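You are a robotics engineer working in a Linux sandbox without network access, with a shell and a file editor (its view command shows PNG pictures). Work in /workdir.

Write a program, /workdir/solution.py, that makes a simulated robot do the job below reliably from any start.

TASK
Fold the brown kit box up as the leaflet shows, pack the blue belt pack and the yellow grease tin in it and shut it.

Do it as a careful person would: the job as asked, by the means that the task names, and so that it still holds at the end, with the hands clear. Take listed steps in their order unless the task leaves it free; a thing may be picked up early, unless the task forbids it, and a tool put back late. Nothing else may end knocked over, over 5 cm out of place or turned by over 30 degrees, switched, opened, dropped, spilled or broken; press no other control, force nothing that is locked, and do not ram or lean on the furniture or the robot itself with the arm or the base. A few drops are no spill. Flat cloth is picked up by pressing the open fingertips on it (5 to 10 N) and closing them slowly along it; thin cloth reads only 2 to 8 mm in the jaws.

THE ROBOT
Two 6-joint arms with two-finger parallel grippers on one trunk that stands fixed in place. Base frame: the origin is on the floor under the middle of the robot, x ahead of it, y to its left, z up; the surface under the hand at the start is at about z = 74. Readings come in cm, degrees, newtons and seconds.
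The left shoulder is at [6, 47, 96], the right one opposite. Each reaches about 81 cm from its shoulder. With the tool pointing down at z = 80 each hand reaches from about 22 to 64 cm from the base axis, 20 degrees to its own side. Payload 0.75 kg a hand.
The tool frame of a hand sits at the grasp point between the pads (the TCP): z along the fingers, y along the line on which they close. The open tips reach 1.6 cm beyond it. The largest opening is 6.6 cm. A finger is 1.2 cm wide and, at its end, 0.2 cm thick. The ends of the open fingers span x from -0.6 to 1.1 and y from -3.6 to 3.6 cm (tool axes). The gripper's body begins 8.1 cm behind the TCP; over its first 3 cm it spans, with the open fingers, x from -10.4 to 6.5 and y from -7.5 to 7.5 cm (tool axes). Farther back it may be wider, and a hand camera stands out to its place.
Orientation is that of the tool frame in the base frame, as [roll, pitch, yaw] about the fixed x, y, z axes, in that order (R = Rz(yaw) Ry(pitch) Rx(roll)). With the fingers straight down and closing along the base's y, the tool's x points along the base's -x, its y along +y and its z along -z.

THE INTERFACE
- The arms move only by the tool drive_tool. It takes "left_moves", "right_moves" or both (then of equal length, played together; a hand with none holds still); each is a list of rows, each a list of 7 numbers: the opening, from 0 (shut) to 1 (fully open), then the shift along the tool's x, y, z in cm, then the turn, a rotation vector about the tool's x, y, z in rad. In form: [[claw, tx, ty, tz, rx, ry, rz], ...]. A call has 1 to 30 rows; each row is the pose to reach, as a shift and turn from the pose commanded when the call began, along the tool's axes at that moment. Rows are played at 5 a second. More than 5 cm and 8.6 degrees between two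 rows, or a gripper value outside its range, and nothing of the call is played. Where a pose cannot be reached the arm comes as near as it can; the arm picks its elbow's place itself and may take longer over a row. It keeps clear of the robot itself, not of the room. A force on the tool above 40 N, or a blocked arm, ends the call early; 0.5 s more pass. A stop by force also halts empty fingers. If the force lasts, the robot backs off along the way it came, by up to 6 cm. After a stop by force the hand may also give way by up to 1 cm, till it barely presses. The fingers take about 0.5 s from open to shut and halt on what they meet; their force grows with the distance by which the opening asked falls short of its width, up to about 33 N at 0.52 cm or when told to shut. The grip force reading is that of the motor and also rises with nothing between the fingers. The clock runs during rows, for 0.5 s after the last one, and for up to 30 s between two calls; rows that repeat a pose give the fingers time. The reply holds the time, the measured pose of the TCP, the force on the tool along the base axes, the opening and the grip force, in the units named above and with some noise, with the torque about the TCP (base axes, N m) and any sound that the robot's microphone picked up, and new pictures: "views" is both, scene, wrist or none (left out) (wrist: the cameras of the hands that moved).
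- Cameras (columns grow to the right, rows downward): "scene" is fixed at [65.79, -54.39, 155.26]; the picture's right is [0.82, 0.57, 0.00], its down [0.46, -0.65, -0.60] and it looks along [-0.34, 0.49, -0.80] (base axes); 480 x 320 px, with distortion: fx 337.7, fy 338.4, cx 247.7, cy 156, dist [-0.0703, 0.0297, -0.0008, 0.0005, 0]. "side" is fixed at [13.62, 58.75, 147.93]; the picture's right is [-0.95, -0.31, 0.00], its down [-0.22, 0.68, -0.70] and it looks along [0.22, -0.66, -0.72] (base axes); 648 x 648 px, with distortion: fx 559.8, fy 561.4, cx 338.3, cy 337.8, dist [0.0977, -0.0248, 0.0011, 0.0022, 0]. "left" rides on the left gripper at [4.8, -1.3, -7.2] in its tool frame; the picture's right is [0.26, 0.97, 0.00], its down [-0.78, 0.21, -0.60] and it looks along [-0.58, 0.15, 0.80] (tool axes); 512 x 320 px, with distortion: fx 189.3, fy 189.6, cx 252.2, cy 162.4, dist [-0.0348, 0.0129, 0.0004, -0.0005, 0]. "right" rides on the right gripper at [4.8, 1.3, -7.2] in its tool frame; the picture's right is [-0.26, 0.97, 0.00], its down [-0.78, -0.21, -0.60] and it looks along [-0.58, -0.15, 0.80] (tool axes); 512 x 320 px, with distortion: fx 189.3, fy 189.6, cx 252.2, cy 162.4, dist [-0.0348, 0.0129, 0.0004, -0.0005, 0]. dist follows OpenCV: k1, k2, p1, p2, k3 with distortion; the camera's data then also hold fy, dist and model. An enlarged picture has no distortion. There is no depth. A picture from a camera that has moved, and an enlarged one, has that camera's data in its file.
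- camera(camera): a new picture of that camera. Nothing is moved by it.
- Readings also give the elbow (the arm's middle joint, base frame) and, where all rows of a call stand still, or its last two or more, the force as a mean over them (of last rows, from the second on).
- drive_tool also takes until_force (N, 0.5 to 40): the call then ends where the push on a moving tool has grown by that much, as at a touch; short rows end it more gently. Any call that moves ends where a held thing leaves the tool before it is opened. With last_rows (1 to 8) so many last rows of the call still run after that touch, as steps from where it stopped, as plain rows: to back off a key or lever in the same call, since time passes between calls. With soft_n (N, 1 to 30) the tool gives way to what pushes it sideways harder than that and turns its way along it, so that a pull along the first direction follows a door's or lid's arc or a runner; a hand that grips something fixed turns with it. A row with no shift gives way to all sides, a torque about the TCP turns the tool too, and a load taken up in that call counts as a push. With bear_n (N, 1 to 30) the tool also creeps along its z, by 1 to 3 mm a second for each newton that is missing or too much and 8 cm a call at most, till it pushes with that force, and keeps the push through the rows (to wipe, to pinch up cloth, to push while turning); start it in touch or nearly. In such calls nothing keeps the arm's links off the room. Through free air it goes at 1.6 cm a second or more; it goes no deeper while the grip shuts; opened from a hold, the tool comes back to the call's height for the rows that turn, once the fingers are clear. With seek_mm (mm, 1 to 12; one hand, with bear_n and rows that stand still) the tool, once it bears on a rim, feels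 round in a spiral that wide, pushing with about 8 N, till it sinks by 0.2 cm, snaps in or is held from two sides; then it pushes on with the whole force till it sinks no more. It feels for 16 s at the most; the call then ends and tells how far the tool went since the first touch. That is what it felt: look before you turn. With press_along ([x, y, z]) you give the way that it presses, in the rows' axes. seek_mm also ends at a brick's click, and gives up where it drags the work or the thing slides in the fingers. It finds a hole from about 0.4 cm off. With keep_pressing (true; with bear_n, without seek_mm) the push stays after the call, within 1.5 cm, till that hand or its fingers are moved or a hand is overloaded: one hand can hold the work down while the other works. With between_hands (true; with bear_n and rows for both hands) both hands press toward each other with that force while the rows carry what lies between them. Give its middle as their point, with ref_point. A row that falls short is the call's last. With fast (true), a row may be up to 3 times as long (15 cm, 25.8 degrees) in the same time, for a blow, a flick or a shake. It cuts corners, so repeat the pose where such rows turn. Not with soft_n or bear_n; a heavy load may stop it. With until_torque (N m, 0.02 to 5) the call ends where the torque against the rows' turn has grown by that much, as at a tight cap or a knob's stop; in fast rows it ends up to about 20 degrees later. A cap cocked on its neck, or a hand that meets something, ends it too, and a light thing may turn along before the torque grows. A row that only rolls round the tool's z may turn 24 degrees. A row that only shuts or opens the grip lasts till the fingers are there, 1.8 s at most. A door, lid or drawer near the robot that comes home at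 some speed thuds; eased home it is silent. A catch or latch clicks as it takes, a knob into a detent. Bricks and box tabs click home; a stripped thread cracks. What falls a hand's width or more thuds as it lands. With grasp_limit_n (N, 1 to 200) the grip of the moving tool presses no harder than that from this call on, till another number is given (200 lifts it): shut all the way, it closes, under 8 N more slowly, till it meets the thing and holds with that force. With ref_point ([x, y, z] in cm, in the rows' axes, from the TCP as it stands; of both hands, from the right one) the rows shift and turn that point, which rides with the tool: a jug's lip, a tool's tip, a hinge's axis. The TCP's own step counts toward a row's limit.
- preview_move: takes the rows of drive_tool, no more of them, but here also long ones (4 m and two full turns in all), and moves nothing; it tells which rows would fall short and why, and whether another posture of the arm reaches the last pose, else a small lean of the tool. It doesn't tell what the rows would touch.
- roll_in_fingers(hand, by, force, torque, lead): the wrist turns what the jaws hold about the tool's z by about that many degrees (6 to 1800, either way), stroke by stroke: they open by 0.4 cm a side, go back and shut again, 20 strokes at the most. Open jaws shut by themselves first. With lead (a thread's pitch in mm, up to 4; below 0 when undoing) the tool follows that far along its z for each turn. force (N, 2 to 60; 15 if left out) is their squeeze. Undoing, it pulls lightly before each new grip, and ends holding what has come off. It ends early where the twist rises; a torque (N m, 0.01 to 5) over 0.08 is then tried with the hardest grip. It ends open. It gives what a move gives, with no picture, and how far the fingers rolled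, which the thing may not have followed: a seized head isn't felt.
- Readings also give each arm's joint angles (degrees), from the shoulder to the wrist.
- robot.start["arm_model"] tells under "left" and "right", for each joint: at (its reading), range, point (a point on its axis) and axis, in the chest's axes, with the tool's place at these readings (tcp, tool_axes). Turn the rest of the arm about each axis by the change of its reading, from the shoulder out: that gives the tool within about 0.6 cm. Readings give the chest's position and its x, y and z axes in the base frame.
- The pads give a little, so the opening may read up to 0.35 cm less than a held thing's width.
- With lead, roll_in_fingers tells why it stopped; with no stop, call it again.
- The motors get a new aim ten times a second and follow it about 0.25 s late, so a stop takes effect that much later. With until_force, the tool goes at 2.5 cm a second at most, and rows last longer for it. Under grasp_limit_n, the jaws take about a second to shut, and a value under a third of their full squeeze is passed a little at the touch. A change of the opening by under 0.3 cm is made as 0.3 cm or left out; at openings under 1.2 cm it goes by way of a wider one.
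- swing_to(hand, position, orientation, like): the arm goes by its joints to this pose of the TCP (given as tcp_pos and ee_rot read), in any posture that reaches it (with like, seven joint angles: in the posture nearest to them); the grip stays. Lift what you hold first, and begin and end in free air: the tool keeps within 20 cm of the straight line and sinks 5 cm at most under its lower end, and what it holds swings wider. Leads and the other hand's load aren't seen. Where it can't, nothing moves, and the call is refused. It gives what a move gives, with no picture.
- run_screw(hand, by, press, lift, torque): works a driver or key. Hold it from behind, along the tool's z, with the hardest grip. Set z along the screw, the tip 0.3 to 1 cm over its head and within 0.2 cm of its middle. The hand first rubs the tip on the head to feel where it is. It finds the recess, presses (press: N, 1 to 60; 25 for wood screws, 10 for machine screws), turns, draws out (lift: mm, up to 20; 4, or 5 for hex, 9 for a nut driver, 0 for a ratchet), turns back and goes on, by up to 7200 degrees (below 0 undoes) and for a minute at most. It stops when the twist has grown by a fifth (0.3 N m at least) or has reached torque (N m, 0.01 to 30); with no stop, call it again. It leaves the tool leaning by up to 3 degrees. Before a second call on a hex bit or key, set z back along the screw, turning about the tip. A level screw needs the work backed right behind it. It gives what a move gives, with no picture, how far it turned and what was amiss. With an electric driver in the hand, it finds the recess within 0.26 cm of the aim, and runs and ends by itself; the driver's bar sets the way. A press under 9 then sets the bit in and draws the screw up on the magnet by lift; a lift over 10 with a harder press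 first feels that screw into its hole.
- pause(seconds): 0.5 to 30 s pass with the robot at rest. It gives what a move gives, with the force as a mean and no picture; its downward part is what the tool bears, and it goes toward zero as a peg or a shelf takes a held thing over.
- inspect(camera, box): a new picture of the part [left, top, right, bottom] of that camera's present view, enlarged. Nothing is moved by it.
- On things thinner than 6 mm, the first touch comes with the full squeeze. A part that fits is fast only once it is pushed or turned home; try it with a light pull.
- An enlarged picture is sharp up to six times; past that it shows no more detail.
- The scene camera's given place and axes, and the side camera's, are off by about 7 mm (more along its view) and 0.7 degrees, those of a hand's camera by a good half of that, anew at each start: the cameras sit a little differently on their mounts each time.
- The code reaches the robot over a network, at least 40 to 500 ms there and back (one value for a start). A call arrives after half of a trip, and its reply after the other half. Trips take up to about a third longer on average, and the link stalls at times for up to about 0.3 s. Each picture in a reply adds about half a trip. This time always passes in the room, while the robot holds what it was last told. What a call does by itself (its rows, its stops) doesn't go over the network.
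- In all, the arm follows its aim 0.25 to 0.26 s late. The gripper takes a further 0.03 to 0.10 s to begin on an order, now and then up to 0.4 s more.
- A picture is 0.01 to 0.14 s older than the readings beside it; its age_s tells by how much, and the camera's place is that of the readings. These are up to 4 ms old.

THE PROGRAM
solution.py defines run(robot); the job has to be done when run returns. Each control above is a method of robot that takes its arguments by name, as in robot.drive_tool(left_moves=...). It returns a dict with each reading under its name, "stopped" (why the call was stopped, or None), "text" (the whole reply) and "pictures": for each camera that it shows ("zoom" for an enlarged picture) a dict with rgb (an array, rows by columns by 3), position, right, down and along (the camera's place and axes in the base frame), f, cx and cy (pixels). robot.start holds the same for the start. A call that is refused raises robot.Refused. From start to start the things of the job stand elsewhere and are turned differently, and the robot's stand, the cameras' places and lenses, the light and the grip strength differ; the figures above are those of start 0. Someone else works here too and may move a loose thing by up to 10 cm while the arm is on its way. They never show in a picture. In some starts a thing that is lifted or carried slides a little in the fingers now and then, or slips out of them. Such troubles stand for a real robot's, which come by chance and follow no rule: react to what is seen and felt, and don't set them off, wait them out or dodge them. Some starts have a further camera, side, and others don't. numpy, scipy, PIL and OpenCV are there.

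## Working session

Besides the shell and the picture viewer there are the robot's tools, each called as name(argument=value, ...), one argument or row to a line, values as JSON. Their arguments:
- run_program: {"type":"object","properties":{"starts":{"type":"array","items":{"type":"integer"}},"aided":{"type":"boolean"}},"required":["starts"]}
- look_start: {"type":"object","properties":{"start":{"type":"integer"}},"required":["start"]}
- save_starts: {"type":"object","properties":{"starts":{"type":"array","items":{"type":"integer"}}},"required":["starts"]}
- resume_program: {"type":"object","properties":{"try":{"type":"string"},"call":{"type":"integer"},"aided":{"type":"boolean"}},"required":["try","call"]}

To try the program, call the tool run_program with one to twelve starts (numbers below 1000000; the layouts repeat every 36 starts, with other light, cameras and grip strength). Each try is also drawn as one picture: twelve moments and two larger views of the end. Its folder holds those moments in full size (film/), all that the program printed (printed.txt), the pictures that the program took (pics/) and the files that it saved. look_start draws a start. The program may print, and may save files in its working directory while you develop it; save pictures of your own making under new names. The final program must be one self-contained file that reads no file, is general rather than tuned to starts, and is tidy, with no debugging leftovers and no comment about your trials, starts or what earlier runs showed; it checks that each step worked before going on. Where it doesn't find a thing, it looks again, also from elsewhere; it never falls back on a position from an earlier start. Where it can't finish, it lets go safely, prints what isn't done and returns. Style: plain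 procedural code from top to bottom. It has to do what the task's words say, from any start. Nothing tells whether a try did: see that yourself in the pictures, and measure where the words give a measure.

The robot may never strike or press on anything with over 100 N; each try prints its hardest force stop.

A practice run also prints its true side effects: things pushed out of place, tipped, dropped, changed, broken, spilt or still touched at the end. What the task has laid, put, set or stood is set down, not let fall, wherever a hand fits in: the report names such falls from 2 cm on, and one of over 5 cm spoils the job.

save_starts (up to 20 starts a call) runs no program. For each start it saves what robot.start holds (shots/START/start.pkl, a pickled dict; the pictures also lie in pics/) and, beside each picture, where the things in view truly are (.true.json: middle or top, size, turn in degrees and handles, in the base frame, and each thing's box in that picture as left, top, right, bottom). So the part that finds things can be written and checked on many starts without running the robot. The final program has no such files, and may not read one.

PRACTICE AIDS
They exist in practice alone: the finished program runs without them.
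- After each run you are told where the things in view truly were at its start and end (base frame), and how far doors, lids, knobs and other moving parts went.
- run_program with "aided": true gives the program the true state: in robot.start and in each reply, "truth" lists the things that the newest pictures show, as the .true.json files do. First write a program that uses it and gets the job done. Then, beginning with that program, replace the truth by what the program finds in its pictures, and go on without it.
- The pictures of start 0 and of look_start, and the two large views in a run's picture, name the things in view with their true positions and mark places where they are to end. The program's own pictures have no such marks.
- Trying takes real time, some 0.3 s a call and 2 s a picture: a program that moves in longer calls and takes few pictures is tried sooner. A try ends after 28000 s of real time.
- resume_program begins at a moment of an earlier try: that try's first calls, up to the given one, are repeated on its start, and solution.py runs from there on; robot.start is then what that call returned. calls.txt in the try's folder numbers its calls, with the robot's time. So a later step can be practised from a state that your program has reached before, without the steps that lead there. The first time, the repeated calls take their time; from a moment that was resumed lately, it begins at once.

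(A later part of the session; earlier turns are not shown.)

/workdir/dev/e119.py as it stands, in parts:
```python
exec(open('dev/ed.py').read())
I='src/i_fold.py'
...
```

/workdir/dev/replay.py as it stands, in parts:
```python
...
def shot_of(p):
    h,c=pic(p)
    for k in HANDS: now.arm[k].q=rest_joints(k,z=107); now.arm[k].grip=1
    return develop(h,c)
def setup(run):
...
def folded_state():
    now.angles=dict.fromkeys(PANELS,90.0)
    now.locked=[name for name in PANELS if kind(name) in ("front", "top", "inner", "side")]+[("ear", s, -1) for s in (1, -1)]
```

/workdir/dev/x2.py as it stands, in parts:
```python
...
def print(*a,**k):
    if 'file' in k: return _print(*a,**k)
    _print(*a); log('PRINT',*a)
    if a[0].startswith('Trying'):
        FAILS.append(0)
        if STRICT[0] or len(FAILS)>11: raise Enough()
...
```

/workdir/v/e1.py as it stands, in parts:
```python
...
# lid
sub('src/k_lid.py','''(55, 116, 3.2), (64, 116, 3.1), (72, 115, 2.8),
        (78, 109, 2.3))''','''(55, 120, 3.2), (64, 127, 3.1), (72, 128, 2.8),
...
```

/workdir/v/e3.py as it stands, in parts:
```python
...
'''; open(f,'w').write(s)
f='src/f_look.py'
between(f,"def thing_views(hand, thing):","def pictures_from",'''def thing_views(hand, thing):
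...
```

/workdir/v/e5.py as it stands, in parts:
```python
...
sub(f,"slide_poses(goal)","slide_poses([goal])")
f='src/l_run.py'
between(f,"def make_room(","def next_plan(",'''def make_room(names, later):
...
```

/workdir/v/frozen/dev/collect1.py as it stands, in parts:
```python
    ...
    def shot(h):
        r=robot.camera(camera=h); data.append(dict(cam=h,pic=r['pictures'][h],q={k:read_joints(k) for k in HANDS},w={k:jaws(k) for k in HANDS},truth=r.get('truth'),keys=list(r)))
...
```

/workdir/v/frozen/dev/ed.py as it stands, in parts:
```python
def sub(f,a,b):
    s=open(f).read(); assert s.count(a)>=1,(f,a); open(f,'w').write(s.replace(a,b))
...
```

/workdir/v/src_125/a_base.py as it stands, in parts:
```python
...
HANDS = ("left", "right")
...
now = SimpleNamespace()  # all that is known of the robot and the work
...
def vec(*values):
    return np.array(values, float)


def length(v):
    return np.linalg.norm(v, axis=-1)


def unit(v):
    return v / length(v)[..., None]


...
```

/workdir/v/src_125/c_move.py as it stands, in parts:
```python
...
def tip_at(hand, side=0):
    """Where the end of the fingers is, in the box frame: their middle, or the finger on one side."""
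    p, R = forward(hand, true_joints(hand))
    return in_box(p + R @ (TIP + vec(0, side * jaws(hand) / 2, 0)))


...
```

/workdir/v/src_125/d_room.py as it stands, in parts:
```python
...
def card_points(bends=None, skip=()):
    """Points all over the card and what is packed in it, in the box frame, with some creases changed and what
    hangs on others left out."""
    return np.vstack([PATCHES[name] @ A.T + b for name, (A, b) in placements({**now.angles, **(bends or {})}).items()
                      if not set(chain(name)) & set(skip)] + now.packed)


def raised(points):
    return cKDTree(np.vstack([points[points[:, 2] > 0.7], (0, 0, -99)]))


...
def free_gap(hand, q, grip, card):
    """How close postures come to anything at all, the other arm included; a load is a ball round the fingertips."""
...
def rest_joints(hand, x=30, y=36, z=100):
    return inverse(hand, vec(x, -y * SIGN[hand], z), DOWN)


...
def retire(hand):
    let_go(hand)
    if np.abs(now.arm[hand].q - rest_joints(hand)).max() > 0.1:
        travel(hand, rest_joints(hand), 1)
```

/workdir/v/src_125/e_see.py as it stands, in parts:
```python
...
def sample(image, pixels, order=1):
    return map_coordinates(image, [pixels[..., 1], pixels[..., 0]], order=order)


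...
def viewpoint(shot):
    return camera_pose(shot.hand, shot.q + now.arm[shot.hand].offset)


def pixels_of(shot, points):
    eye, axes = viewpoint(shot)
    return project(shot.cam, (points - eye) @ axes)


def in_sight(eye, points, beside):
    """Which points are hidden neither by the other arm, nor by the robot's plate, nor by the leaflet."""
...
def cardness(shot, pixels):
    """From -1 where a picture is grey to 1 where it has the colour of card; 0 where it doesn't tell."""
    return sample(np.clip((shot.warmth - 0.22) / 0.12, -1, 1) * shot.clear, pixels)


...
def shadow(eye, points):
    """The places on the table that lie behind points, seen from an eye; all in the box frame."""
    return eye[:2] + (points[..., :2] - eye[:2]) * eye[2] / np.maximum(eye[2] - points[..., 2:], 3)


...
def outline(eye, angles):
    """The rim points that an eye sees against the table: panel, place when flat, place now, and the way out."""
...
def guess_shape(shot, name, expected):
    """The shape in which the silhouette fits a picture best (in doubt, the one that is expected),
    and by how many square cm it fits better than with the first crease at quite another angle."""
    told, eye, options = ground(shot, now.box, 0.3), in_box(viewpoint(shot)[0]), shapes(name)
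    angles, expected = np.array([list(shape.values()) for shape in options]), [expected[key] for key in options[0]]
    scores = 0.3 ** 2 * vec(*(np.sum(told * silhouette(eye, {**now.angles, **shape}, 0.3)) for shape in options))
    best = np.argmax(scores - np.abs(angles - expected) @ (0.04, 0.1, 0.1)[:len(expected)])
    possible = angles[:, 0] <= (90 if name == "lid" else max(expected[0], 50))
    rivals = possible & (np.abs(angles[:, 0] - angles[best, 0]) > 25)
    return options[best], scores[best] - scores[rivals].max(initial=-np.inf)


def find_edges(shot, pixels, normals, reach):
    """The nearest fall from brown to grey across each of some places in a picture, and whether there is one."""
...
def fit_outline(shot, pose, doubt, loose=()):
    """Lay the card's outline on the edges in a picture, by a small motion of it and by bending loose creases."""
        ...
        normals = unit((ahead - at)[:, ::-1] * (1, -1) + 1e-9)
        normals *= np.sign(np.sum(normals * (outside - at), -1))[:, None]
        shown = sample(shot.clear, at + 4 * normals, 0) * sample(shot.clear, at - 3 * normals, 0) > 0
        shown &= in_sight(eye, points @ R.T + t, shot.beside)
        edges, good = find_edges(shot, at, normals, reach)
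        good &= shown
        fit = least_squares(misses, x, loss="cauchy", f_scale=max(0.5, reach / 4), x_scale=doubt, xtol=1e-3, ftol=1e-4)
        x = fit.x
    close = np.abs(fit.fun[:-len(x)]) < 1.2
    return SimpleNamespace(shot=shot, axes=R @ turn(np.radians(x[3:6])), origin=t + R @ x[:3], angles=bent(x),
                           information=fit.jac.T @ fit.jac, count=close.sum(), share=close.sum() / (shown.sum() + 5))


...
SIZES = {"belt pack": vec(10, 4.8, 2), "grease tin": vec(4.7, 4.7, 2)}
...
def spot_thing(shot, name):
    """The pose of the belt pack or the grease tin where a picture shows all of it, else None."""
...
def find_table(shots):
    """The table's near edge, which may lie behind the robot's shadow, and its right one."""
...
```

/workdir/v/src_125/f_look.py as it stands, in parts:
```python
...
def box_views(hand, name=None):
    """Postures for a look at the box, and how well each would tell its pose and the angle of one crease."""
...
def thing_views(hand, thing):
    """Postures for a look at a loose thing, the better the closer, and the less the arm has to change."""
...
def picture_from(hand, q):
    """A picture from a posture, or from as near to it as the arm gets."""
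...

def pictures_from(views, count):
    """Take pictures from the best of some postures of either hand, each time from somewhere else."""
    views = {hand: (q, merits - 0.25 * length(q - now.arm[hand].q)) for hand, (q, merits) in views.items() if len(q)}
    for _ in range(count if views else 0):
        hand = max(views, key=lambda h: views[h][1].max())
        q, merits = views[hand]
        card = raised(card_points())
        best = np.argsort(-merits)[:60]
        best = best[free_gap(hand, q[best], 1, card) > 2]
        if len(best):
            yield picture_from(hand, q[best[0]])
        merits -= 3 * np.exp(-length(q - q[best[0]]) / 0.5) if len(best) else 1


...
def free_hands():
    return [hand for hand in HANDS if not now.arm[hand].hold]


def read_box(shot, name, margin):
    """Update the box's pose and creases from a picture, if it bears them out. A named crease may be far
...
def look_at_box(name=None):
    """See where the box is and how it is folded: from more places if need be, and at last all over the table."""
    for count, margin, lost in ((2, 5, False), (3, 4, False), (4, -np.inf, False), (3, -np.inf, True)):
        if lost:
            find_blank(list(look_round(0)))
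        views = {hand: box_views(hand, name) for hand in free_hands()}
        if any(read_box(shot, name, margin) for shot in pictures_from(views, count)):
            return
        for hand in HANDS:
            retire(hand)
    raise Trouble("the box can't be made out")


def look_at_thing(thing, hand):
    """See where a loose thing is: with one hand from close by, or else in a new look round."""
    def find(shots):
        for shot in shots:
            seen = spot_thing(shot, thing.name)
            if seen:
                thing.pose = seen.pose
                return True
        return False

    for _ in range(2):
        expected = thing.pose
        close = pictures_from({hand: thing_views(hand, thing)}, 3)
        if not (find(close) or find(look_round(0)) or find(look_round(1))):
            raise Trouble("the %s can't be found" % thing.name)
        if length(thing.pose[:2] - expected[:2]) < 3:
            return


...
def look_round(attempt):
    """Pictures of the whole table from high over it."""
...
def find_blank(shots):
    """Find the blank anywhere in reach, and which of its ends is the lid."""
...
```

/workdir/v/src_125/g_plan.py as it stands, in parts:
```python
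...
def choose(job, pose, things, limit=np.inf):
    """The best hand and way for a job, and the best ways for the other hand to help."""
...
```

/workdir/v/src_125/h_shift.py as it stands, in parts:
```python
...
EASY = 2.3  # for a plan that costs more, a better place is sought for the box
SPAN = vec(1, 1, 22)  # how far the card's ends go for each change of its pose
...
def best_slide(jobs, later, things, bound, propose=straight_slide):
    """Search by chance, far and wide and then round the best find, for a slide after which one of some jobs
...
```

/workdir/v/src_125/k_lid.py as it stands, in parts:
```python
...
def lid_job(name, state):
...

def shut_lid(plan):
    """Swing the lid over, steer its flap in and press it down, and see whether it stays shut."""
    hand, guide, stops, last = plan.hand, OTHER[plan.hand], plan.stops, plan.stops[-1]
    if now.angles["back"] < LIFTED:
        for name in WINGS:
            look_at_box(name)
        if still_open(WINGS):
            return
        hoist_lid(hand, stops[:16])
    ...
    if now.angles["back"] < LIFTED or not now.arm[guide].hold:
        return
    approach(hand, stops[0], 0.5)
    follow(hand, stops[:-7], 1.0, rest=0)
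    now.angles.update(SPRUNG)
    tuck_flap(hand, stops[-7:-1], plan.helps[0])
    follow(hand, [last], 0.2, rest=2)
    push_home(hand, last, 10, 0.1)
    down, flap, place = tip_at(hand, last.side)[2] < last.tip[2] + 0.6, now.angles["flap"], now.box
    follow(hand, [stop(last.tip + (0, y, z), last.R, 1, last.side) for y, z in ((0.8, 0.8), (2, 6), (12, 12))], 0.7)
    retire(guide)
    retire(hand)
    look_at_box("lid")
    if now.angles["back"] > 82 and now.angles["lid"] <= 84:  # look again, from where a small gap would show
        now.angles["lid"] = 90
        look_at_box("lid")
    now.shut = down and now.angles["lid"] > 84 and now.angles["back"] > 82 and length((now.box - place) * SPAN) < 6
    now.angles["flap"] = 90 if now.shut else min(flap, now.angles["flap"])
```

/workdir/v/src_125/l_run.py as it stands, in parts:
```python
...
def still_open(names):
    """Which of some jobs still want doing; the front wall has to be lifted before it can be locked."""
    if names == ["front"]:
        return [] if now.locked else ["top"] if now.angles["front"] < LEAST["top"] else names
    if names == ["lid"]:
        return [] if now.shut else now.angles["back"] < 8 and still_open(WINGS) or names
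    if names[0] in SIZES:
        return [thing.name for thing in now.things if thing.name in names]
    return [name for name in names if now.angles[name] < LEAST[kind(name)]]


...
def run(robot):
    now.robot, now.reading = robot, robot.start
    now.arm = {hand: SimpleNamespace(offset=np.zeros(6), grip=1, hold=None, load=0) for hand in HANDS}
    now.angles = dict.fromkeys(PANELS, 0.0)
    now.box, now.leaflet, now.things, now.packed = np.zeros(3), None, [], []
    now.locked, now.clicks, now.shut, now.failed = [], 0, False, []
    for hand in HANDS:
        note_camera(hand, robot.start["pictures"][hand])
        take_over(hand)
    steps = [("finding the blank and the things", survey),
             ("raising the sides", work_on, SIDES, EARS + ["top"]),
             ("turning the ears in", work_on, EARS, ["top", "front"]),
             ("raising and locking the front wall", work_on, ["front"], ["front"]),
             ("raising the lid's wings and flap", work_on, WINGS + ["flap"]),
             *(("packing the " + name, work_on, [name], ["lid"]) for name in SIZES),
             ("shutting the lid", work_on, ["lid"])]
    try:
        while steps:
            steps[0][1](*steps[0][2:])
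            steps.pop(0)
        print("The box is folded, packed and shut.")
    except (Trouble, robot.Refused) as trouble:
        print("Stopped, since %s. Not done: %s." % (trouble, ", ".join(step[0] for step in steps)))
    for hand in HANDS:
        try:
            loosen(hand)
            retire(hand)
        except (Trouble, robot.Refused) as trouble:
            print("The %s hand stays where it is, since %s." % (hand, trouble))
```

View /workdir/v/a.png

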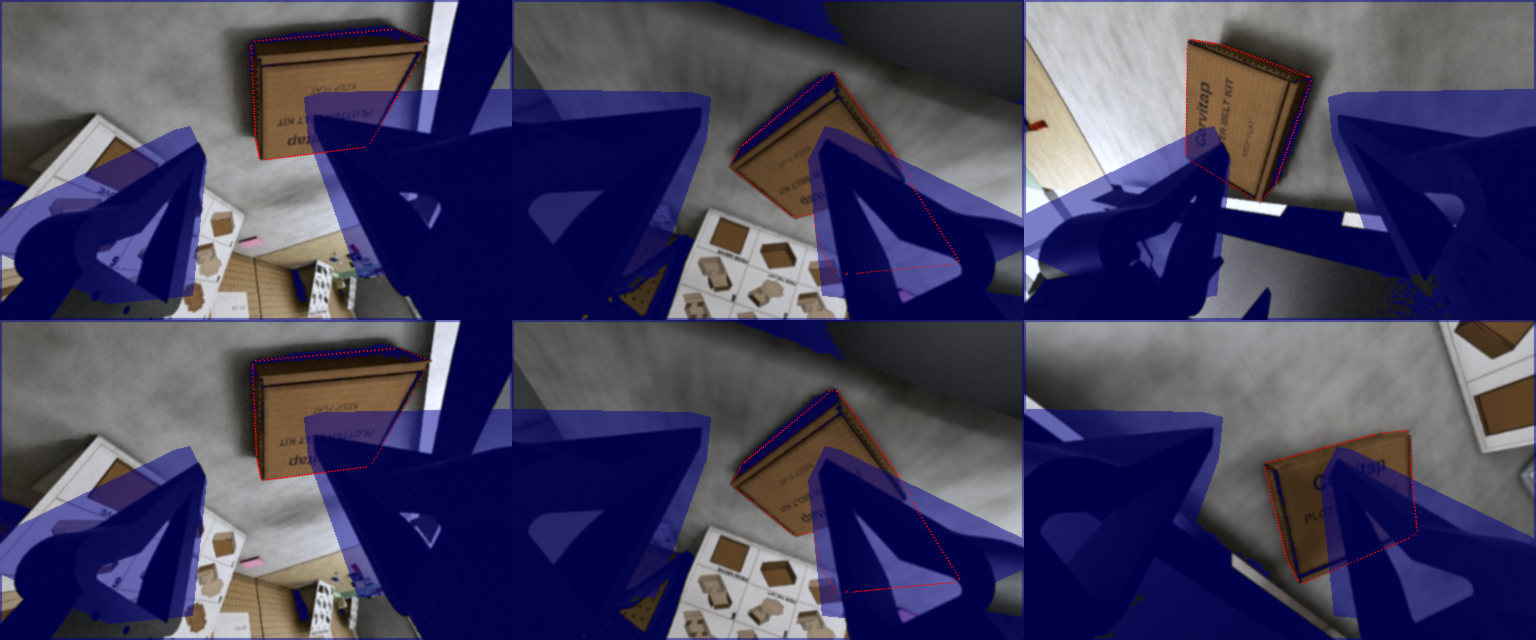

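```bash
cd /workdir; cat > dev/r2.py <<'E'
exec(open('dev/replay.py').read())
P=setup('125_start36012'); folded_state()
g=lambda n:shot_of([p for p in P if os.path.basename(p).startswith(str(n))][0])
now.box=vec(32.68,1.05,np.radians(330.7)); ims=[]
for n in (473,483):
    s=g(n); fit=fit_outline(s,now.box,(1,1,0.15,0.25,0.25,3),['back','lid']); R,t=fit.axes,fit.origin
    eye=viewpoint(s)[0]; le=(eye-t)@R
    _,_,pts,out=outline(le,fit.angles); behind=shadow(le,pts)
    px=lambda d:pixels_of(s,np.c_[behind+d,np.zeros(len(out))]@R.T+t)
    at,ahead,outside=px(0),px(out[:,::-1]*(-.05,.05)),px(.1*out)
    nn=unit((ahead-at)[:,::-1]*(1,-1)+1e-9); nn*=np.sign(np.sum(nn*(outside-at),-1))[:,None]
    shown_=sample(s.clear,at+4*nn,0)*sample(s.clear,at-3*nn,0)>0; shown_&=in_sight(eye,pts@R.T+t,s.beside)
    e,good=find_edges(s,at,nn,2.5); miss=np.abs(np.sum((e-at)*nn,-1))
    bad=shown_&~(good&(miss<1.2))
    print(n,fit.share,shown_.sum(),bad.sum())
    for i in np.flatnonzero(bad)[::3]:
        f=lambda d:[int(sample(s.rgb[...,c],(at[i]+d*nn[i])[None])[0]) for c in range(3)]
        print(pts[i].round(1),good[i],round(miss[i],1),'in',f(-3),'edge',f(0),'out',f(3),f(6),'card',[round(float(cardness(s,(at[i]+d*nn[i])[None])[0]),1) for d in (-3,3,6)])
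    im=cv2.resize(np.clip((s.rgb-8)*1.5,0,255).astype(np.uint8),None,fx=3,fy=3)
    for u,b,sh in zip(at,bad,shown_):
        if np.abs(u).max()<2000: cv2.circle(im,(int(3*u[0]+1),int(3*u[1]+1)),2,(255,0,0) if b else (0,255,0) if sh else (0,0,255),-1)
    x0=690 if n==473 else 350
    ims.append(im[30:660,x0:x0+640])
cv2.imwrite('v/a.png',np.hstack(ims)[...,::-1])
E
time python3 dev/r2.py
```

```text
473 0.6 129 43
[-9.2 -7.8  4.5] False 1.5 in [47, 33, 20] edge [27, 19, 13] out [44, 43, 40] [43, 43, 39] card [1.0, -0.9, -1.0]
[9.3 4.5 0.2] False 0.5 in [55, 39, 25] edge [40, 33, 25] out [41, 37, 33] [50, 48, 43] card [1.0, -0.2, -0.5]
[9.3 3.  0.2] True 1.5 in [46, 34, 20] edge [39, 31, 22] out [41, 37, 32] [52, 48, 43] card [1.0, 0.3, -0.2]
[9.3 1.5 0.2] False 2.4 in [48, 34, 18] edge [38, 30, 22] out [42, 38, 32] [52, 48, 43] card [1.0, 0.4, -0.2]
[ 9.3 -2.5  0.2] False 2.0 in [46, 31, 16] edge [37, 32, 22] out [40, 36, 31] [50, 48, 41] card [1.0, 0.4, -0.3]
[ 9.3 -5.   0.2] False 0.5 in [44, 32, 20] edge [34, 29, 20] out [42, 39, 35] [47, 44, 39] card [1.0, -0.3, -0.4]
[ 9.2 -4.3  0. ] False 0.5 in [49, 35, 19] edge [34, 24, 13] out [35, 33, 26] [47, 42, 39] card [1.0, 0.1, -0.4]
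[ 9.2 -2.3  0. ] False 2.5 in [53, 38, 23] edge [41, 32, 20] out [37, 32, 27] [46, 42, 36] card [1.0, 0.8, 0.1]
[9.2 0.2 0. ] True 1.4 in [45, 31, 19] edge [38, 28, 19] out [42, 38, 34] [48, 45, 39] card [1.0, 0.0, -0.1]
[9.2 2.2 0. ] False 0.7 in [48, 36, 21] edge [41, 31, 20] out [38, 35, 29] [49, 46, 41] card [1.0, 0.6, -0.4]
[9.2 3.7 0. ] False 1.5 in [52, 38, 24] edge [39, 30, 18] out [39, 35, 30] [50, 46, 40] card [1.0, 0.5, 0.0]
[9.2 5.7 0. ] False 1.0 in [54, 40, 24] edge [44, 34, 22] out [41, 38, 32] [51, 48, 40] card [1.0, 0.2, 0.1]
[ 7.7 -7.7  0. ] False 1.5 in [34, 23, 13] edge [28, 20, 14] out [46, 44, 41] [60, 59, 57] card [1.0, -0.8, -1.0]
[9.2 7.9 5. ] True 1.5 in [69, 52, 34] edge [109, 107, 103] out [160, 160, 162] [158, 159, 161] card [1.0, -1.0, -1.0]
[9.3 7.  5.5] True 2.5 in [68, 51, 33] edge [105, 100, 97] out [162, 162, 163] [161, 163, 166] card [1.0, -1.0, -1.0]
483 0.6742857142857143 170 51
[-9.2 -7.8  3. ] False 0.5 in [37, 23, 11] edge [37, 27, 21] out [57, 55, 51] [52, 52, 47] card [0.8, -0.8, -0.9]
[ 5.9 -7.8  0.2] False 0.1 in [34, 23, 15] edge [25, 18, 14] out [42, 39, 36] [53, 53, 51] card [0.8, -0.6, -1.0]
[9.3 4.5 0.2] True 1.5 in [59, 42, 23] edge [45, 38, 26] out [46, 41, 35] [55, 50, 45] card [1.0, 0.3, -0.1]
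[9.3 3.  0.2] False 0.4 in [55, 38, 20] edge [43, 35, 25] out [46, 43, 37] [54, 51, 44] card [1.0, -0.0, -0.2]
[9.3 1.5 0.2] False 0.3 in [58, 41, 22] edge [42, 34, 24] out [47, 43, 37] [57, 53, 47] card [1.0, -0.0, -0.3]
[ 9.3 -0.5  0.2] False 0.0 in [52, 36, 20] edge [42, 36, 27] out [47, 44, 37] [58, 55, 49] card [1.0, 0.1, -0.5]
[ 9.3 -2.5  0.2] False 0.5 in [51, 37, 21] edge [35, 29, 20] out [43, 39, 34] [57, 53, 46] card [1.0, -0.0, -0.1]
[ 9.3 -4.   0.2] False 0.5 in [48, 34, 19] edge [37, 32, 24] out [47, 44, 37] [58, 55, 49] card [1.0, 0.2, -0.3]
[ 9.3 -5.5  0.2] False 2.0 in [48, 34, 18] edge [37, 31, 25] out [47, 45, 40] [53, 51, 45] card [1.0, -0.5, -0.4]
[ 9.2 -4.3  0. ] True 2.0 in [56, 40, 22] edge [40, 31, 21] out [42, 39, 32] [52, 49, 44] card [1.0, 0.3, -0.3]
[ 9.2 -2.8  0. ] False 0.0 in [53, 37, 19] edge [41, 31, 20] out [43, 40, 34] [54, 51, 46] card [1.0, 0.0, -0.5]
[ 9.2 -1.3  0. ] False 0.5 in [54, 39, 21] edge [39, 30, 18] out [41, 37, 31] [50, 46, 40] card [1.0, 0.5, 0.0]
[9.2 0.7 0. ] True 2.5 in [56, 38, 19] edge [47, 36, 24] out [46, 41, 34] [56, 51, 46] card [1.0, 0.5, -0.3]
[9.2 2.7 0. ] False 1.5 in [58, 42, 23] edge [48, 36, 25] out [44, 41, 34] [53, 49, 43] card [1.0, 0.3, -0.2]
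[9.2 4.7 0. ] True 2.5 in [63, 45, 25] edge [49, 39, 24] out [44, 40, 32] [52, 47, 42] card [1.0, 0.8, -0.1]
[ 6.7 -7.7  0. ] False 0.5 in [36, 26, 14] edge [28, 18, 14] out [39, 35, 33] [54, 52, 49] card [1.0, -0.3, -1.0]
[-9.3 -6.   5.5] True 1.6 in [75, 58, 43] edge [44, 36, 28] out [62, 59, 53] [241, 248, 268] card [1.0, -0.6, -1.0]
real	0m1.741s
user	0m0.935s
sys	0m0.177s
```

View /workdir/v/a.png

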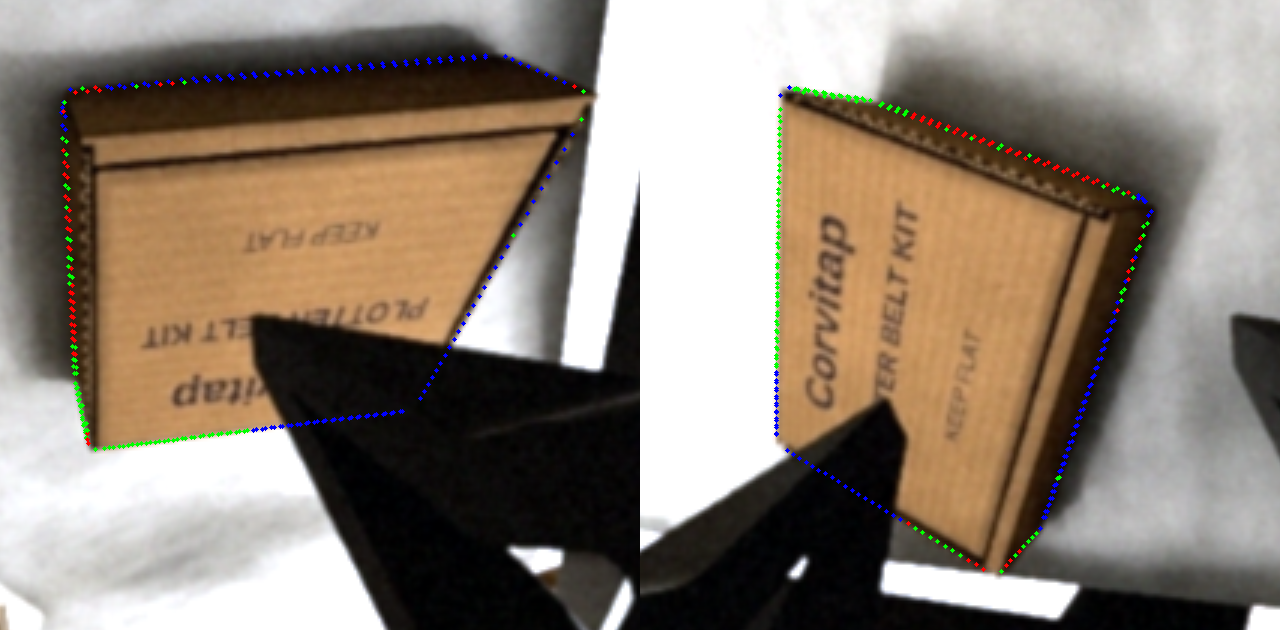

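```bash
cd /workdir; grep -n "now.shut\|\.shut\b" src/*.py; cat > dev/p126.py <<'E'
exec(open('dev/ed.py').read())
sub('src/e_see.py','''    close = np.abs(fit.fun[:-len(x)]) < 1.2
''','''    close, beyond = np.abs(fit.fun[:-len(x)]) < 1.2, at + 3 * normals
    shown &= good | (sample(shot.rgb[..., 0], beyond) > 55) | (cardness(shot, beyond) > 0.95)  # shade hides edges
''')
sub('src/e_see.py','''    angles, expected = np.array([list(shape.values()) for shape in options]), [expected[key] for key in options[0]]
''','''    angles, expected = np.array([list(shape.values()) for shape in options]), [expected[key] for key in options[0]]
    likely = np.array([expected, (90, 90, 90)] if name == "lid" else [expected])
''')
sub('src/e_see.py','''    best = np.argmax(scores - np.abs(angles - expected) @ (0.04, 0.1, 0.1)[:len(expected)])
''','''    best = np.argmax(scores - np.min(np.abs(angles - likely[:, None]) @ (0.04, 0.1, 0.1)[:len(expected)], 0))
''')
sub('src/e_see.py','(in doubt, the one that is expected),','(in doubt, the one that is expected, or a shut lid),')
sub('src/f_look.py','''def pictures_from(views, count):
    """Take pictures from the best of some postures of either hand, each time from somewhere else."""
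    views = {hand: (q, merits - 0.25 * length(q - now.arm[hand].q)) for hand, (q, merits) in views.items() if len(q)}
    for _ in range(count if views else 0):
        hand = max(views, key=lambda h: views[h][1].max())
        q, merits = views[hand]
        card = raised(card_points())
        best = np.argsort(-merits)[:60]
        best = best[free_gap(hand, q[best], 1, card) > 2]
        if len(best):
            yield picture_from(hand, q[best[0]])
        merits -= 3 * np.exp(-length(q - q[best[0]]) / 0.5) if len(best) else 1
''','''def pictures_from(views, count, tried):
    """Take pictures from the best of some postures of either hand, each time from a place that isn't yet tried."""
    def worth(hand):
        q, merits = views[hand]
        return merits - sum(3 * np.exp(-length(q - earlier) / 0.5) for used, earlier in tried if used == hand)

    views = {hand: (q, merits - 0.25 * length(q - now.arm[hand].q)) for hand, (q, merits) in views.items() if len(q)}
    for _ in range(count if views else 0):
        hand = max(views, key=lambda h: worth(h).max())
        q, merits = views[hand]
        best = q[np.argsort(-worth(hand))[:60]]
        best = best[free_gap(hand, best, 1, raised(card_points())) > 2]
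        if len(best):
            tried.append((hand, best[0]))
            yield picture_from(hand, best[0])
        else:
            merits -= 1
''')
sub('src/f_look.py','''    for count, margin, lost in ((2, 5, False), (3, 4, False), (4, -np.inf, False), (3, -np.inf, True)):
        if lost:
            find_blank(list(look_round(0)))
        views = {hand: box_views(hand, name) for hand in free_hands()}
        if any(read_box(shot, name, margin) for shot in pictures_from(views, count)):
            return
        for hand in HANDS:
            retire(hand)
    raise''','''    place, tried = now.box, []
    for count, margin, lost in ((2, 5, False), (3, 4, False), (4, -np.inf, False), (3, -np.inf, True)):
        if lost:
            find_blank(list(look_round(0)))
        views = {hand: box_views(hand, name) for hand in free_hands()}
        if any(read_box(shot, name, margin) for shot in pictures_from(views, count, tried if margin > 0 else [])):
            return
        for hand in HANDS:
            retire(hand)
    now.box = place
    raise''')
sub('src/f_look.py','thing_views(hand, thing)}, 3)','thing_views(hand, thing)}, 3, [])')
sub('src/k_lid.py','''    down, flap, place = tip_at(hand, last.side)[2] < last.tip[2] + 0.6, now.angles["flap"], now.box
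''','''    flap, now.shut_at = now.angles["flap"], now.box if tip_at(hand, last.side)[2] < last.tip[2] + 0.6 else None
''')
sub('src/k_lid.py','''    now.shut = down and now.angles["lid"] > 84 and now.angles["back"] > 82 and length((now.box - place) * SPAN) < 6
    now.angles["flap"] = 90 if now.shut else''','''    now.angles["flap"] = 90 if lid_is_shut() else''')
sub('src/k_lid.py','''def shut_lid(plan):''','''def lid_is_shut():
    """Whether the lid was felt to go right down, and is seen to have stayed so in the same place."""
    return (now.shut_at is not None and length((now.box - now.shut_at) * SPAN) < 6
            and now.angles["back"] > 82 and now.angles["lid"] > 84)


def shut_lid(plan):''')
sub('src/l_run.py','[] if now.shut else','[] if lid_is_shut() else')
sub('src/l_run.py','now.clicks, now.shut, now.failed = [], 0, False, []','now.clicks, now.shut_at, now.failed = [], 0, None, []')
E
python3 dev/p126.py; grep -n "pictures_from" src/*.py; grep -n "now.box *[-+]=\|now.box\[.*\] *[-+]\?= " src/*.py; awk 'length>120' src/*.py; python3 dev/r1.py
```

```text
src/k_lid.py:139:    now.shut = down and now.angles["lid"] > 84 and now.angles["back"] > 82 and length((now.box - place) * SPAN) < 6
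src/k_lid.py:140:    now.angles["flap"] = 90 if now.shut else min(flap, now.angles["flap"])
src/l_run.py:63:        return [] if now.shut else now.angles["back"] < 8 and still_open(WINGS) or names
src/l_run.py:98:    now.locked, now.clicks, now.shut, now.failed = [], 0, False, []
src/f_look.py:80:def pictures_from(views, count, tried):
src/f_look.py:136:        if any(read_box(shot, name, margin) for shot in pictures_from(views, count, tried if margin > 0 else [])):
src/f_look.py:156:        close = pictures_from({hand: thing_views(hand, thing)}, 3, [])
[32.91  6.84  5.77] [array([-1.16, -0.44,  0.33,  2.25,  3.22,  1.2 ]), array([ 0.65,  0.13, -0.22, -1.13,  2.29, -2.36])]
438 True [32.53  1.29] 330.7876427705204 {'floor': 90, 'back': 0, 'lid': 0, 'flap': 67, ('ear', 1, 1): 91, ('wing', 1): 90, ('ear', -1, 1): 90, ('wing', -1): 92}
440 True [32.53  1.27] 330.7451181511574 {'floor': 90, 'back': 0, 'lid': 0, 'flap': 66, ('ear', 1, 1): 91, ('wing', 1): 90, ('ear', -1, 1): 90, ('wing', -1): 93}
442 True [32.52  1.23] 330.74441211255686 {'floor': 90, 'back': 0, 'lid': 0, 'flap': 66, ('ear', 1, 1): 91, ('wing', 1): 90, ('ear', -1, 1): 90, ('wing', -1): 92}
449 True [32.42  0.71] 330.20179930577956 {'floor': 90, 'back': 22, 'lid': -1, 'flap': 66, ('ear', 1, 1): 91, ('wing', 1): 89, ('ear', -1, 1): 90, ('wing', -1): 93}
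473 3 search [33.42  0.71] 330 [np.float64(90.0), np.float64(90.0), np.float64(90.0)] | [90, 84, 90] 276.3 0.88 91 [32.68  1.09] 331 | [90, 90, 90] 246.7 0.86 92 [32.67  1.1 ] 331 
473 12 search [33.42  0.71] 330 [np.float64(90.0), np.float64(90.0), np.float64(90.0)] | [90, 84, 90] 276.3 0.88 91 [32.68  1.09] 331 | [90, 90, 90] 246.7 0.86 92 [32.67  1.1 ] 331 
475 3 search [32.42  0.71] 333 [np.float64(0.0), np.float64(45.0), np.float64(60.0)] | [90, 90, 90] 3.4 0.96 122 [32.49  0.97] 331 | [90, 90, 90] 2.8 0.96 122 [32.49  0.97] 331 
475 12 search [32.42  0.71] 334 [np.float64(20.0), np.float64(20.0), np.float64(60.0)] | [90, 90, 90] 2.7 0.96 122 [32.49  0.97] 331 | [90, 90, 90] 2.8 0.96 122 [32.49  0.97] 331 
483 3 search [33.42  0.71] 329 [np.float64(90.0), np.float64(90.0), np.float64(90.0)] | [90, 84, 90] 438.7 0.89 126 [32.74  1.02] 331 | [90, 90, 90] 409.5 0.85 117 [32.72  1.  ] 331 
483 12 search [33.42  0.71] 330 [np.float64(90.0), np.float64(90.0), np.float64(90.0)] | [90, 84, 90] 440.9 0.79 115 [32.72  0.99] 331 | [90, 90, 90] 401.1 0.83 119 [32.75  1.05] 331 
488 3 search [33.42  0.71] 330 [np.float64(90.0), np.float64(90.0), np.float64(90.0)] | [90, 84, 90] 272.8 0.92 93 [32.64  1.03] 331 | [90, 90, 90] 237.6 0.89 89 [32.63  1.02] 331 
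488 12 search [33.42  0.71] 330 [np.float64(90.0), np.float64(90.0), np.float64(90.0)] | [90, 84, 90] 272.8 0.92 93 [32.64  1.03] 331 | [90, 90, 90] 237.6 0.89 89 [32.63  1.02] 331 
490 3 search [32.42  0.71] 333 [np.float64(20.0), np.float64(20.0), np.float64(60.0)] | [90, 90, 90] 2.7 0.96 127 [32.47  0.97] 331 | [90, 90, 90] 2.8 0.96 127 [32.47  0.97] 331 
490 12 search [32.42  0.71] 334 [np.float64(20.0), np.float64(20.0), np.float64(60.0)] | [90, 90, 90] 2.6 0.96 127 [32.47  0.97] 331 | [90, 90, 90] 2.8 0.96 127 [32.47  0.97] 331 
506 3 search [31.42 -1.29] 333 [np.float64(50.0), np.float64(35.0), np.float64(10.0)] | [90, 90, 90] 85.0 0.49 85 [32.51  0.34] 331 | [90, 90, 90] 121.8 0.97 190 [32.89  1.12] 330 
506 12 search [32.42  1.71] 330 [np.float64(90.0), np.float64(70.0), np.float64(90.0)] | [90, 84, 90] 176.5 0.97 200 [32.89  1.12] 331 | [90, 90, 90] 171.2 0.97 190 [32.89  1.12] 330 
```

```bash
cd /workdir; cat > dev/r3.py <<'E'
exec(open('dev/replay.py').read())
P=setup('125_start36012')
shots=[shot_of(p) for p in P[:22]]
now.things=[min([x for x in (spot_thing(s,n) for s in shots) if x],key=lambda t:t.slant) for n in SIZES]
now.table=find_table(shots); now.things=[]; now.failed=[]
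folded_state(); now.angles['floor']=0
for h in HANDS: now.arm[h].q=rest_joints(h)
now.box=vec(32.68,1.05,np.radians(330.7))
for st in ((50,50,66),(90,90,66),(90,80,66),(90,70,66),(88,60,66)):
    now.angles.update(zip(('back','lid','flap'),st)); t0=time.time()
    job=lid_job('lid',now.angles)
    p=choose(job,now.box,now.things,np.inf); print(st,p.hand,round(p.cost,2),EASY,round(time.time()-t0,1))
    if not p.hand:
        b=best_slide([lid_job('lid',now.angles)],[],[],np.inf); print('  slide',b.goals,b.cost)
E
time python3 dev/r3.py; cat src/g_plan.py
```

```text
(50, 50, 66) left 0.73 2.3 0.1
(90, 90, 66) left 0.73 2.3 0.0
(90, 80, 66) left 0.73 2.3 0.0
(90, 70, 66) left 0.73 2.3 0.0
(88, 60, 66) left 0.73 2.3 0.1
# ---------------------------------------------------------------- finding room for both hands

HOLD_FORCE = 18
HOLDING = attitudes((0, 15, 30, 43), 8)
FLOOR_PLACES = grid((-6, -3, 0, 3, 6), (-5.5, -2, 2, 5.5))
LID_PLACES = grid((-6, -3, 0, 3, 6), (16.5, 19.5, 22.5, 25))


def stop(tip, R, grip, side=0, push=(0, 0, 0), bends=None):
    """A place for a fingertip, with the tool's axes and a force to exert, all in the box frame.
    The stops that tell how the card is bent at that moment are the ones checked for room."""
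    return SimpleNamespace(tip=vec(*tip), R=R, grip=grip, side=side, push=vec(*push), bends=bends)


def in_world(s, pose=None):
    R, t = box_axes(pose)
    tcp = s.tip - s.R @ (TIP + vec(0, s.side * s.grip * OPENING / 2, 0))
    return t + R @ tcp, R @ s.R, s.grip, R @ s.push


def tip_drop(R):
    """How far a fingertip's lowest corner lies under its middle."""
    return 0.62 * abs(R[2, 0]) + 0.1 * abs(R[2, 1]) + 0.04


def bundle(ways, cards):
    """Ways (cost, stops) as arrays, with what it costs each hand to pass the card at each checked stop."""
    keys = [[s for s in stops if s.bends is not None] for _, stops in ways]
    tip, R, grip, side, push = (np.array([[getattr(s, field) for s in stops] for stops in keys])
                                for field in ("tip", "R", "grip", "side", "push"))
    tcp = tip - R @ TIP - R[..., 1] * (side * grip * OPENING / 2)[..., None]
    costs = {}
    for hand in HANDS:
        centres = hand_balls(hand, tcp, R, grip)
        gaps = [card_gap(centres[:, k], *trees) for k, trees in enumerate(cards)]
        costs[hand] = vec(*(cost for cost, _ in ways)) + tightness(np.min(gaps, 0), 2)
    return SimpleNamespace(stops=[stops for _, stops in ways], costs=costs, tip=tip, tcp=tcp, R=R, grip=grip, push=push)


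def holds_on(places, force=HOLD_FORCE):
    """Ways in which shut fingers may press on the card; staying where a hand presses already is the cheapest."""
    ways = [(0.5 * np.arccos(-R[2, 2]), [stop((x, y, CARD + tip_drop(R)), R, 0, 0, -force * UP, {})])
            for x, y in places for R in HOLDING]
    held = [now.arm[hand].hold for hand in HANDS if now.arm[hand].hold]
    return ways + [(-0.5, [s]) for s in held if length(places - s.tip[:2]).min() < 1]


def make_job(name, ways, holds, state):
    """A piece of work for one hand while the other holds the card, with the creases as in state.
    Each help by that other hand comes with the checked stops of the work during which it is given."""
    bends = [s.bends for s in ways[0][1] if s.bends is not None]
    points = [card_points({**state, **bent}) for bent in bends]
    cards = [(raised(whole), raised(card_points({**state, **bent}, bent))) for whole, bent in zip(points, bends)]
    around = [(raised(np.vstack(points)),)] * sum(s.bends is not None for s in holds[0][1])
    work = bundle(ways, cards)
    holds = bundle(holds, around)
    for plan in now.failed:  # a way that has been tried in vain, and those much like it, are less welcome
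        if plan.job.name == name:
            work.costs[plan.hand] += 0.5 * np.exp(-4 * np.abs(work.R - work.R[plan.index]).max((1, 2, 3)))
            holds.costs[OTHER[plan.hand]] += 0.4 * (length(holds.tip[:, 0] - plan.helps[0][0].tip) < 1)
    return SimpleNamespace(name=name, work=work, helps=[(holds, slice(None))], card=np.vstack(points)[::3])


def table_gap(points):
    return (points @ now.table.inward - now.table.corner).min(-1)


def postures(hand, ways, pose, index=slice(None)):
    R, t = box_axes(pose)
    return inverse(hand, ways.tcp[index] @ R.T + t, R @ ways.R[index])


def rate(hand, ways, pose, things, limit=np.inf, most=500):
    """The ways that a hand can take with the box at a pose, cheapest first: index, cost and the balls swept."""
    R, t = box_axes(pose)
    index = np.flatnonzero(ways.costs[hand] < limit)
    q = postures(hand, ways, pose, index)
    cost = ways.costs[hand][index] + joint_cost(q).max(1)
    cost[np.abs(np.diff(q, axis=1)).max((1, 2), initial=0) > 1.5] = np.inf
    keep = np.argsort(cost)[:min(most, np.sum(cost < limit))]
    index, q, cost = index[keep], q[keep], cost[keep]
    swept, tips = balls(hand, q, ways.grip[index]), ways.tip[index] @ R.T + t
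    cost += tightness(room_gap(swept, things).min(1), 2)
    cost += np.where(tips[..., 2] < TABLE + 1, tightness(table_gap(tips) + 1, 3), 0).max(1)
    q = q - now.arm[hand].offset + joint_torques(hand, q, ways.push[index] @ R.T) / STIFFNESS
    told = balls(hand, q, ways.grip[index])  # the robot guards itself by the postures that it is told to take
    cost += tightness((plate_gap(told) - RADII).min((1, 2)), 1.3)
    cost += tightness(np.degrees(Q_HIGH - q).min((1, 2)) - 2.5, 2)
    hardest = told[:, [np.argmax(length(ways.push[0]))]]
    order = np.argsort(cost)[:np.sum(cost < limit)]
    return index[order], cost[order], np.concatenate([swept, hardest], 1)[order]


def card_room(points, pose):
    """The cost of having card at these points of the box frame, for the leaflet and the robot's plate."""
    R, t = box_axes(pose)
    points = points @ R.T + t
    gaps = np.r_[leaflet_gap(points) + 0.5, plate_gap(points[points[:, 2] > TABLE + SLOT])]
    return 0.5 * tightness(gaps.min(), 2.5)


def choose(job, pose, things, limit=np.inf):
    """The best hand and way for a job, and the best ways for the other hand to help."""
    best = SimpleNamespace(job=job, cost=limit, hand=None)
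    base = card_room(job.card, pose)
    if job.name in SIZES:
        match_grasps(job, pose)
    for hand in HANDS if base < limit else ():
        works = rate(hand, job.work, pose, things, best.cost - base)
        if len(works[0]) == 0:
            continue
        rated = [rate(OTHER[hand], ways, pose, things, best.cost - base - works[1][0]) for ways, _ in job.helps]
        for i, cost, swept in list(zip(*works))[:12]:
            total, helps = base + cost, []
            for (ways, during), (index, costs, held) in zip(job.helps, rated):
                twist = np.cross(job.work.tip[i] - ways.tip[index, :1], job.work.push[i])[:, during, 2]
                costs = costs + np.abs(twist).max(1, initial=0) / 50
                near = np.flatnonzero(total + costs < best.cost)
                if len(near) == 0:
                    break
                costs = costs[near] + tightness(arm_gap(held[near], swept[during]).min(1) - 1.5, 3)
                total, helps = total + costs.min(), helps + [ways.stops[index[near[costs.argmin()]]]]
            if total < best.cost and len(helps) == len(rated):
                best = SimpleNamespace(job=job, cost=total, hand=hand, index=i, stops=job.work.stops[i], swept=swept,
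                                       helps=helps)
    return best


def approach(hand, s, above=1.5):
    p, R, grip, _ = in_world(s)
    q = inverse(hand, p + UP * above, R)
    if np.isnan(q).any():
        raise Trouble("the %s hand can't reach" % hand)
    travel(hand, q, grip)


def follow(hand, stops, pace=0.8, **options):
    play({hand: line(hand, [in_world(s) for s in stops], pace)}, **options)


def bearing(hand, push=(0, 0, 0)):
    """Rows for the holding hand to bear down, and to push sideways as well."""
    arm = now.arm[hand]
    return line(hand, [(*forward(hand, arm.q), arm.grip, way(*(arm.hold.push + push)))])


def touch_down(hand, s):
    """Set the fingers lightly on a place; tell whether they came to rest at its height."""
    approach(hand, s)
    follow(hand, [stop(s.tip, s.R, 0, 0, -2 * UP)], 0.6)
    now.arm[hand].hold = s
    return abs(tip_at(hand)[2] - s.tip[2]) < 0.55


def take_hold(plan):
    """Have the other hand hold the card for a plan; tell whether it does so where it should."""
    holder, s = OTHER[plan.hand], plan.helps[0][0]
    if now.arm[holder].hold is s and length(tip_at(holder) - s.tip) < 1:
        follow(holder, [s], rest=0)
        return True
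    let_go(holder)
    retire(plan.hand)
    landed = touch_down(holder, s)
    if landed:
        play({holder: bearing(holder)})
    else:
        retire(holder)
    before = world(*s.tip)
    look_at_box()
    return landed and now.arm[holder].hold is s and length(world(*s.tip) - before) < 1


real	0m5.869s
user	0m3.786s
sys	0m0.212s
```

```bash
cd /workdir; cat src/[a-y]_*.py > solution.py; python3 dev/unused.py; cp -r src v/src_126; for r in runs/12[1235]_start*; do echo -n "$(basename $r): $(tail -1 $r/calls.txt | cut -d' ' -f1-2) cams=$(grep -c camera $r/calls.txt) | "; grep -v "^The box is" $r/printed.txt | cut -c1-70 | tr '\n' ';'; echo; done; python3 - <<'E'
from PIL import Image
Image.open('runs/125_start36010/film.png').crop((0,0,1280,600)).save('v/a.png')
E
```

```text
unused top ['run']
pack_job ['state']
unused attrs {None}
bad blank runs 0 2338
121_start1016: 406 1083.4 cams=59 | 
121_start1041: 430 1102.7 cams=63 | 
121_start1042: 391 1020.2 cams=59 | 
121_start1043: 411 1179.8 cams=59 | 
122_start2016: 506 1307.0 cams=70 | Trying again, since a hand was stopped in row 2 (right hand): the forc;
122_start2023: 452 1279.2 cams=67 | 
122_start2025: 500 1381.0 cams=81 | Trying again, since a hand was stopped in row 6 (left hand): the force;
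122_start2027: 552 1504.5 cams=87 | 
122_start2034: 472 1345.4 cams=70 | 
122_start2038: 460 1225.3 cams=66 | 
122_start2043: 488 1340.2 cams=71 | Trying again, since a hand was stopped in row 25 (left hand): the forc;Trying again, since a hand was stopped in row 30 (left hand): the forc;
122_start2044: 414 1271.1 cams=64 | 
123_start7201: 453 1173.5 cams=63 | 
123_start7202: 408 1067.0 cams=59 | 
123_start7203: 447 1296.1 cams=67 | 
123_start7205: 392 1021.7 cams=59 | 
123_start7213: 435 1099.5 cams=63 | 
123_start7217: 403 1050.7 cams=61 | 
123_start7219: 447 1159.2 cams=71 | Trying again, since a hand was stopped in row 14 (right hand): the for;
123_start7232: 417 1027.4 cams=59 | Trying again, since a hand was stopped in row 29 (left hand): the forc;Stopped, since it found no way there; nothing moved. Not done: shuttin;The right hand stays where it is, since it found no way there; nothing;
125_start36004: 425 1107.3 cams=62 | 
125_start36006: 471 1288.3 cams=60 | 
125_start36010: 587 1658.0 cams=71 | Trying again, since a hand was stopped in row 30 (left hand): the forc;
125_start36012: 756 1978.0 cams=153 | Trying again, since the box can't be made out;Trying again, since there is no room to work on the lid;Trying again, since there is no room to work on the lid;Stopped, since the work on the lid keeps going wrong. Not done: shutti;
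125_start36014: 487 1284.8 cams=73 | 
125_start36015: 450 1241.1 cams=63 | Trying again, since a hand was stopped in row 2 (left hand): the force;
125_start36016: 443 1229.7 cams=65 | 
125_start36032: 412 1055.5 cams=62 | 
```

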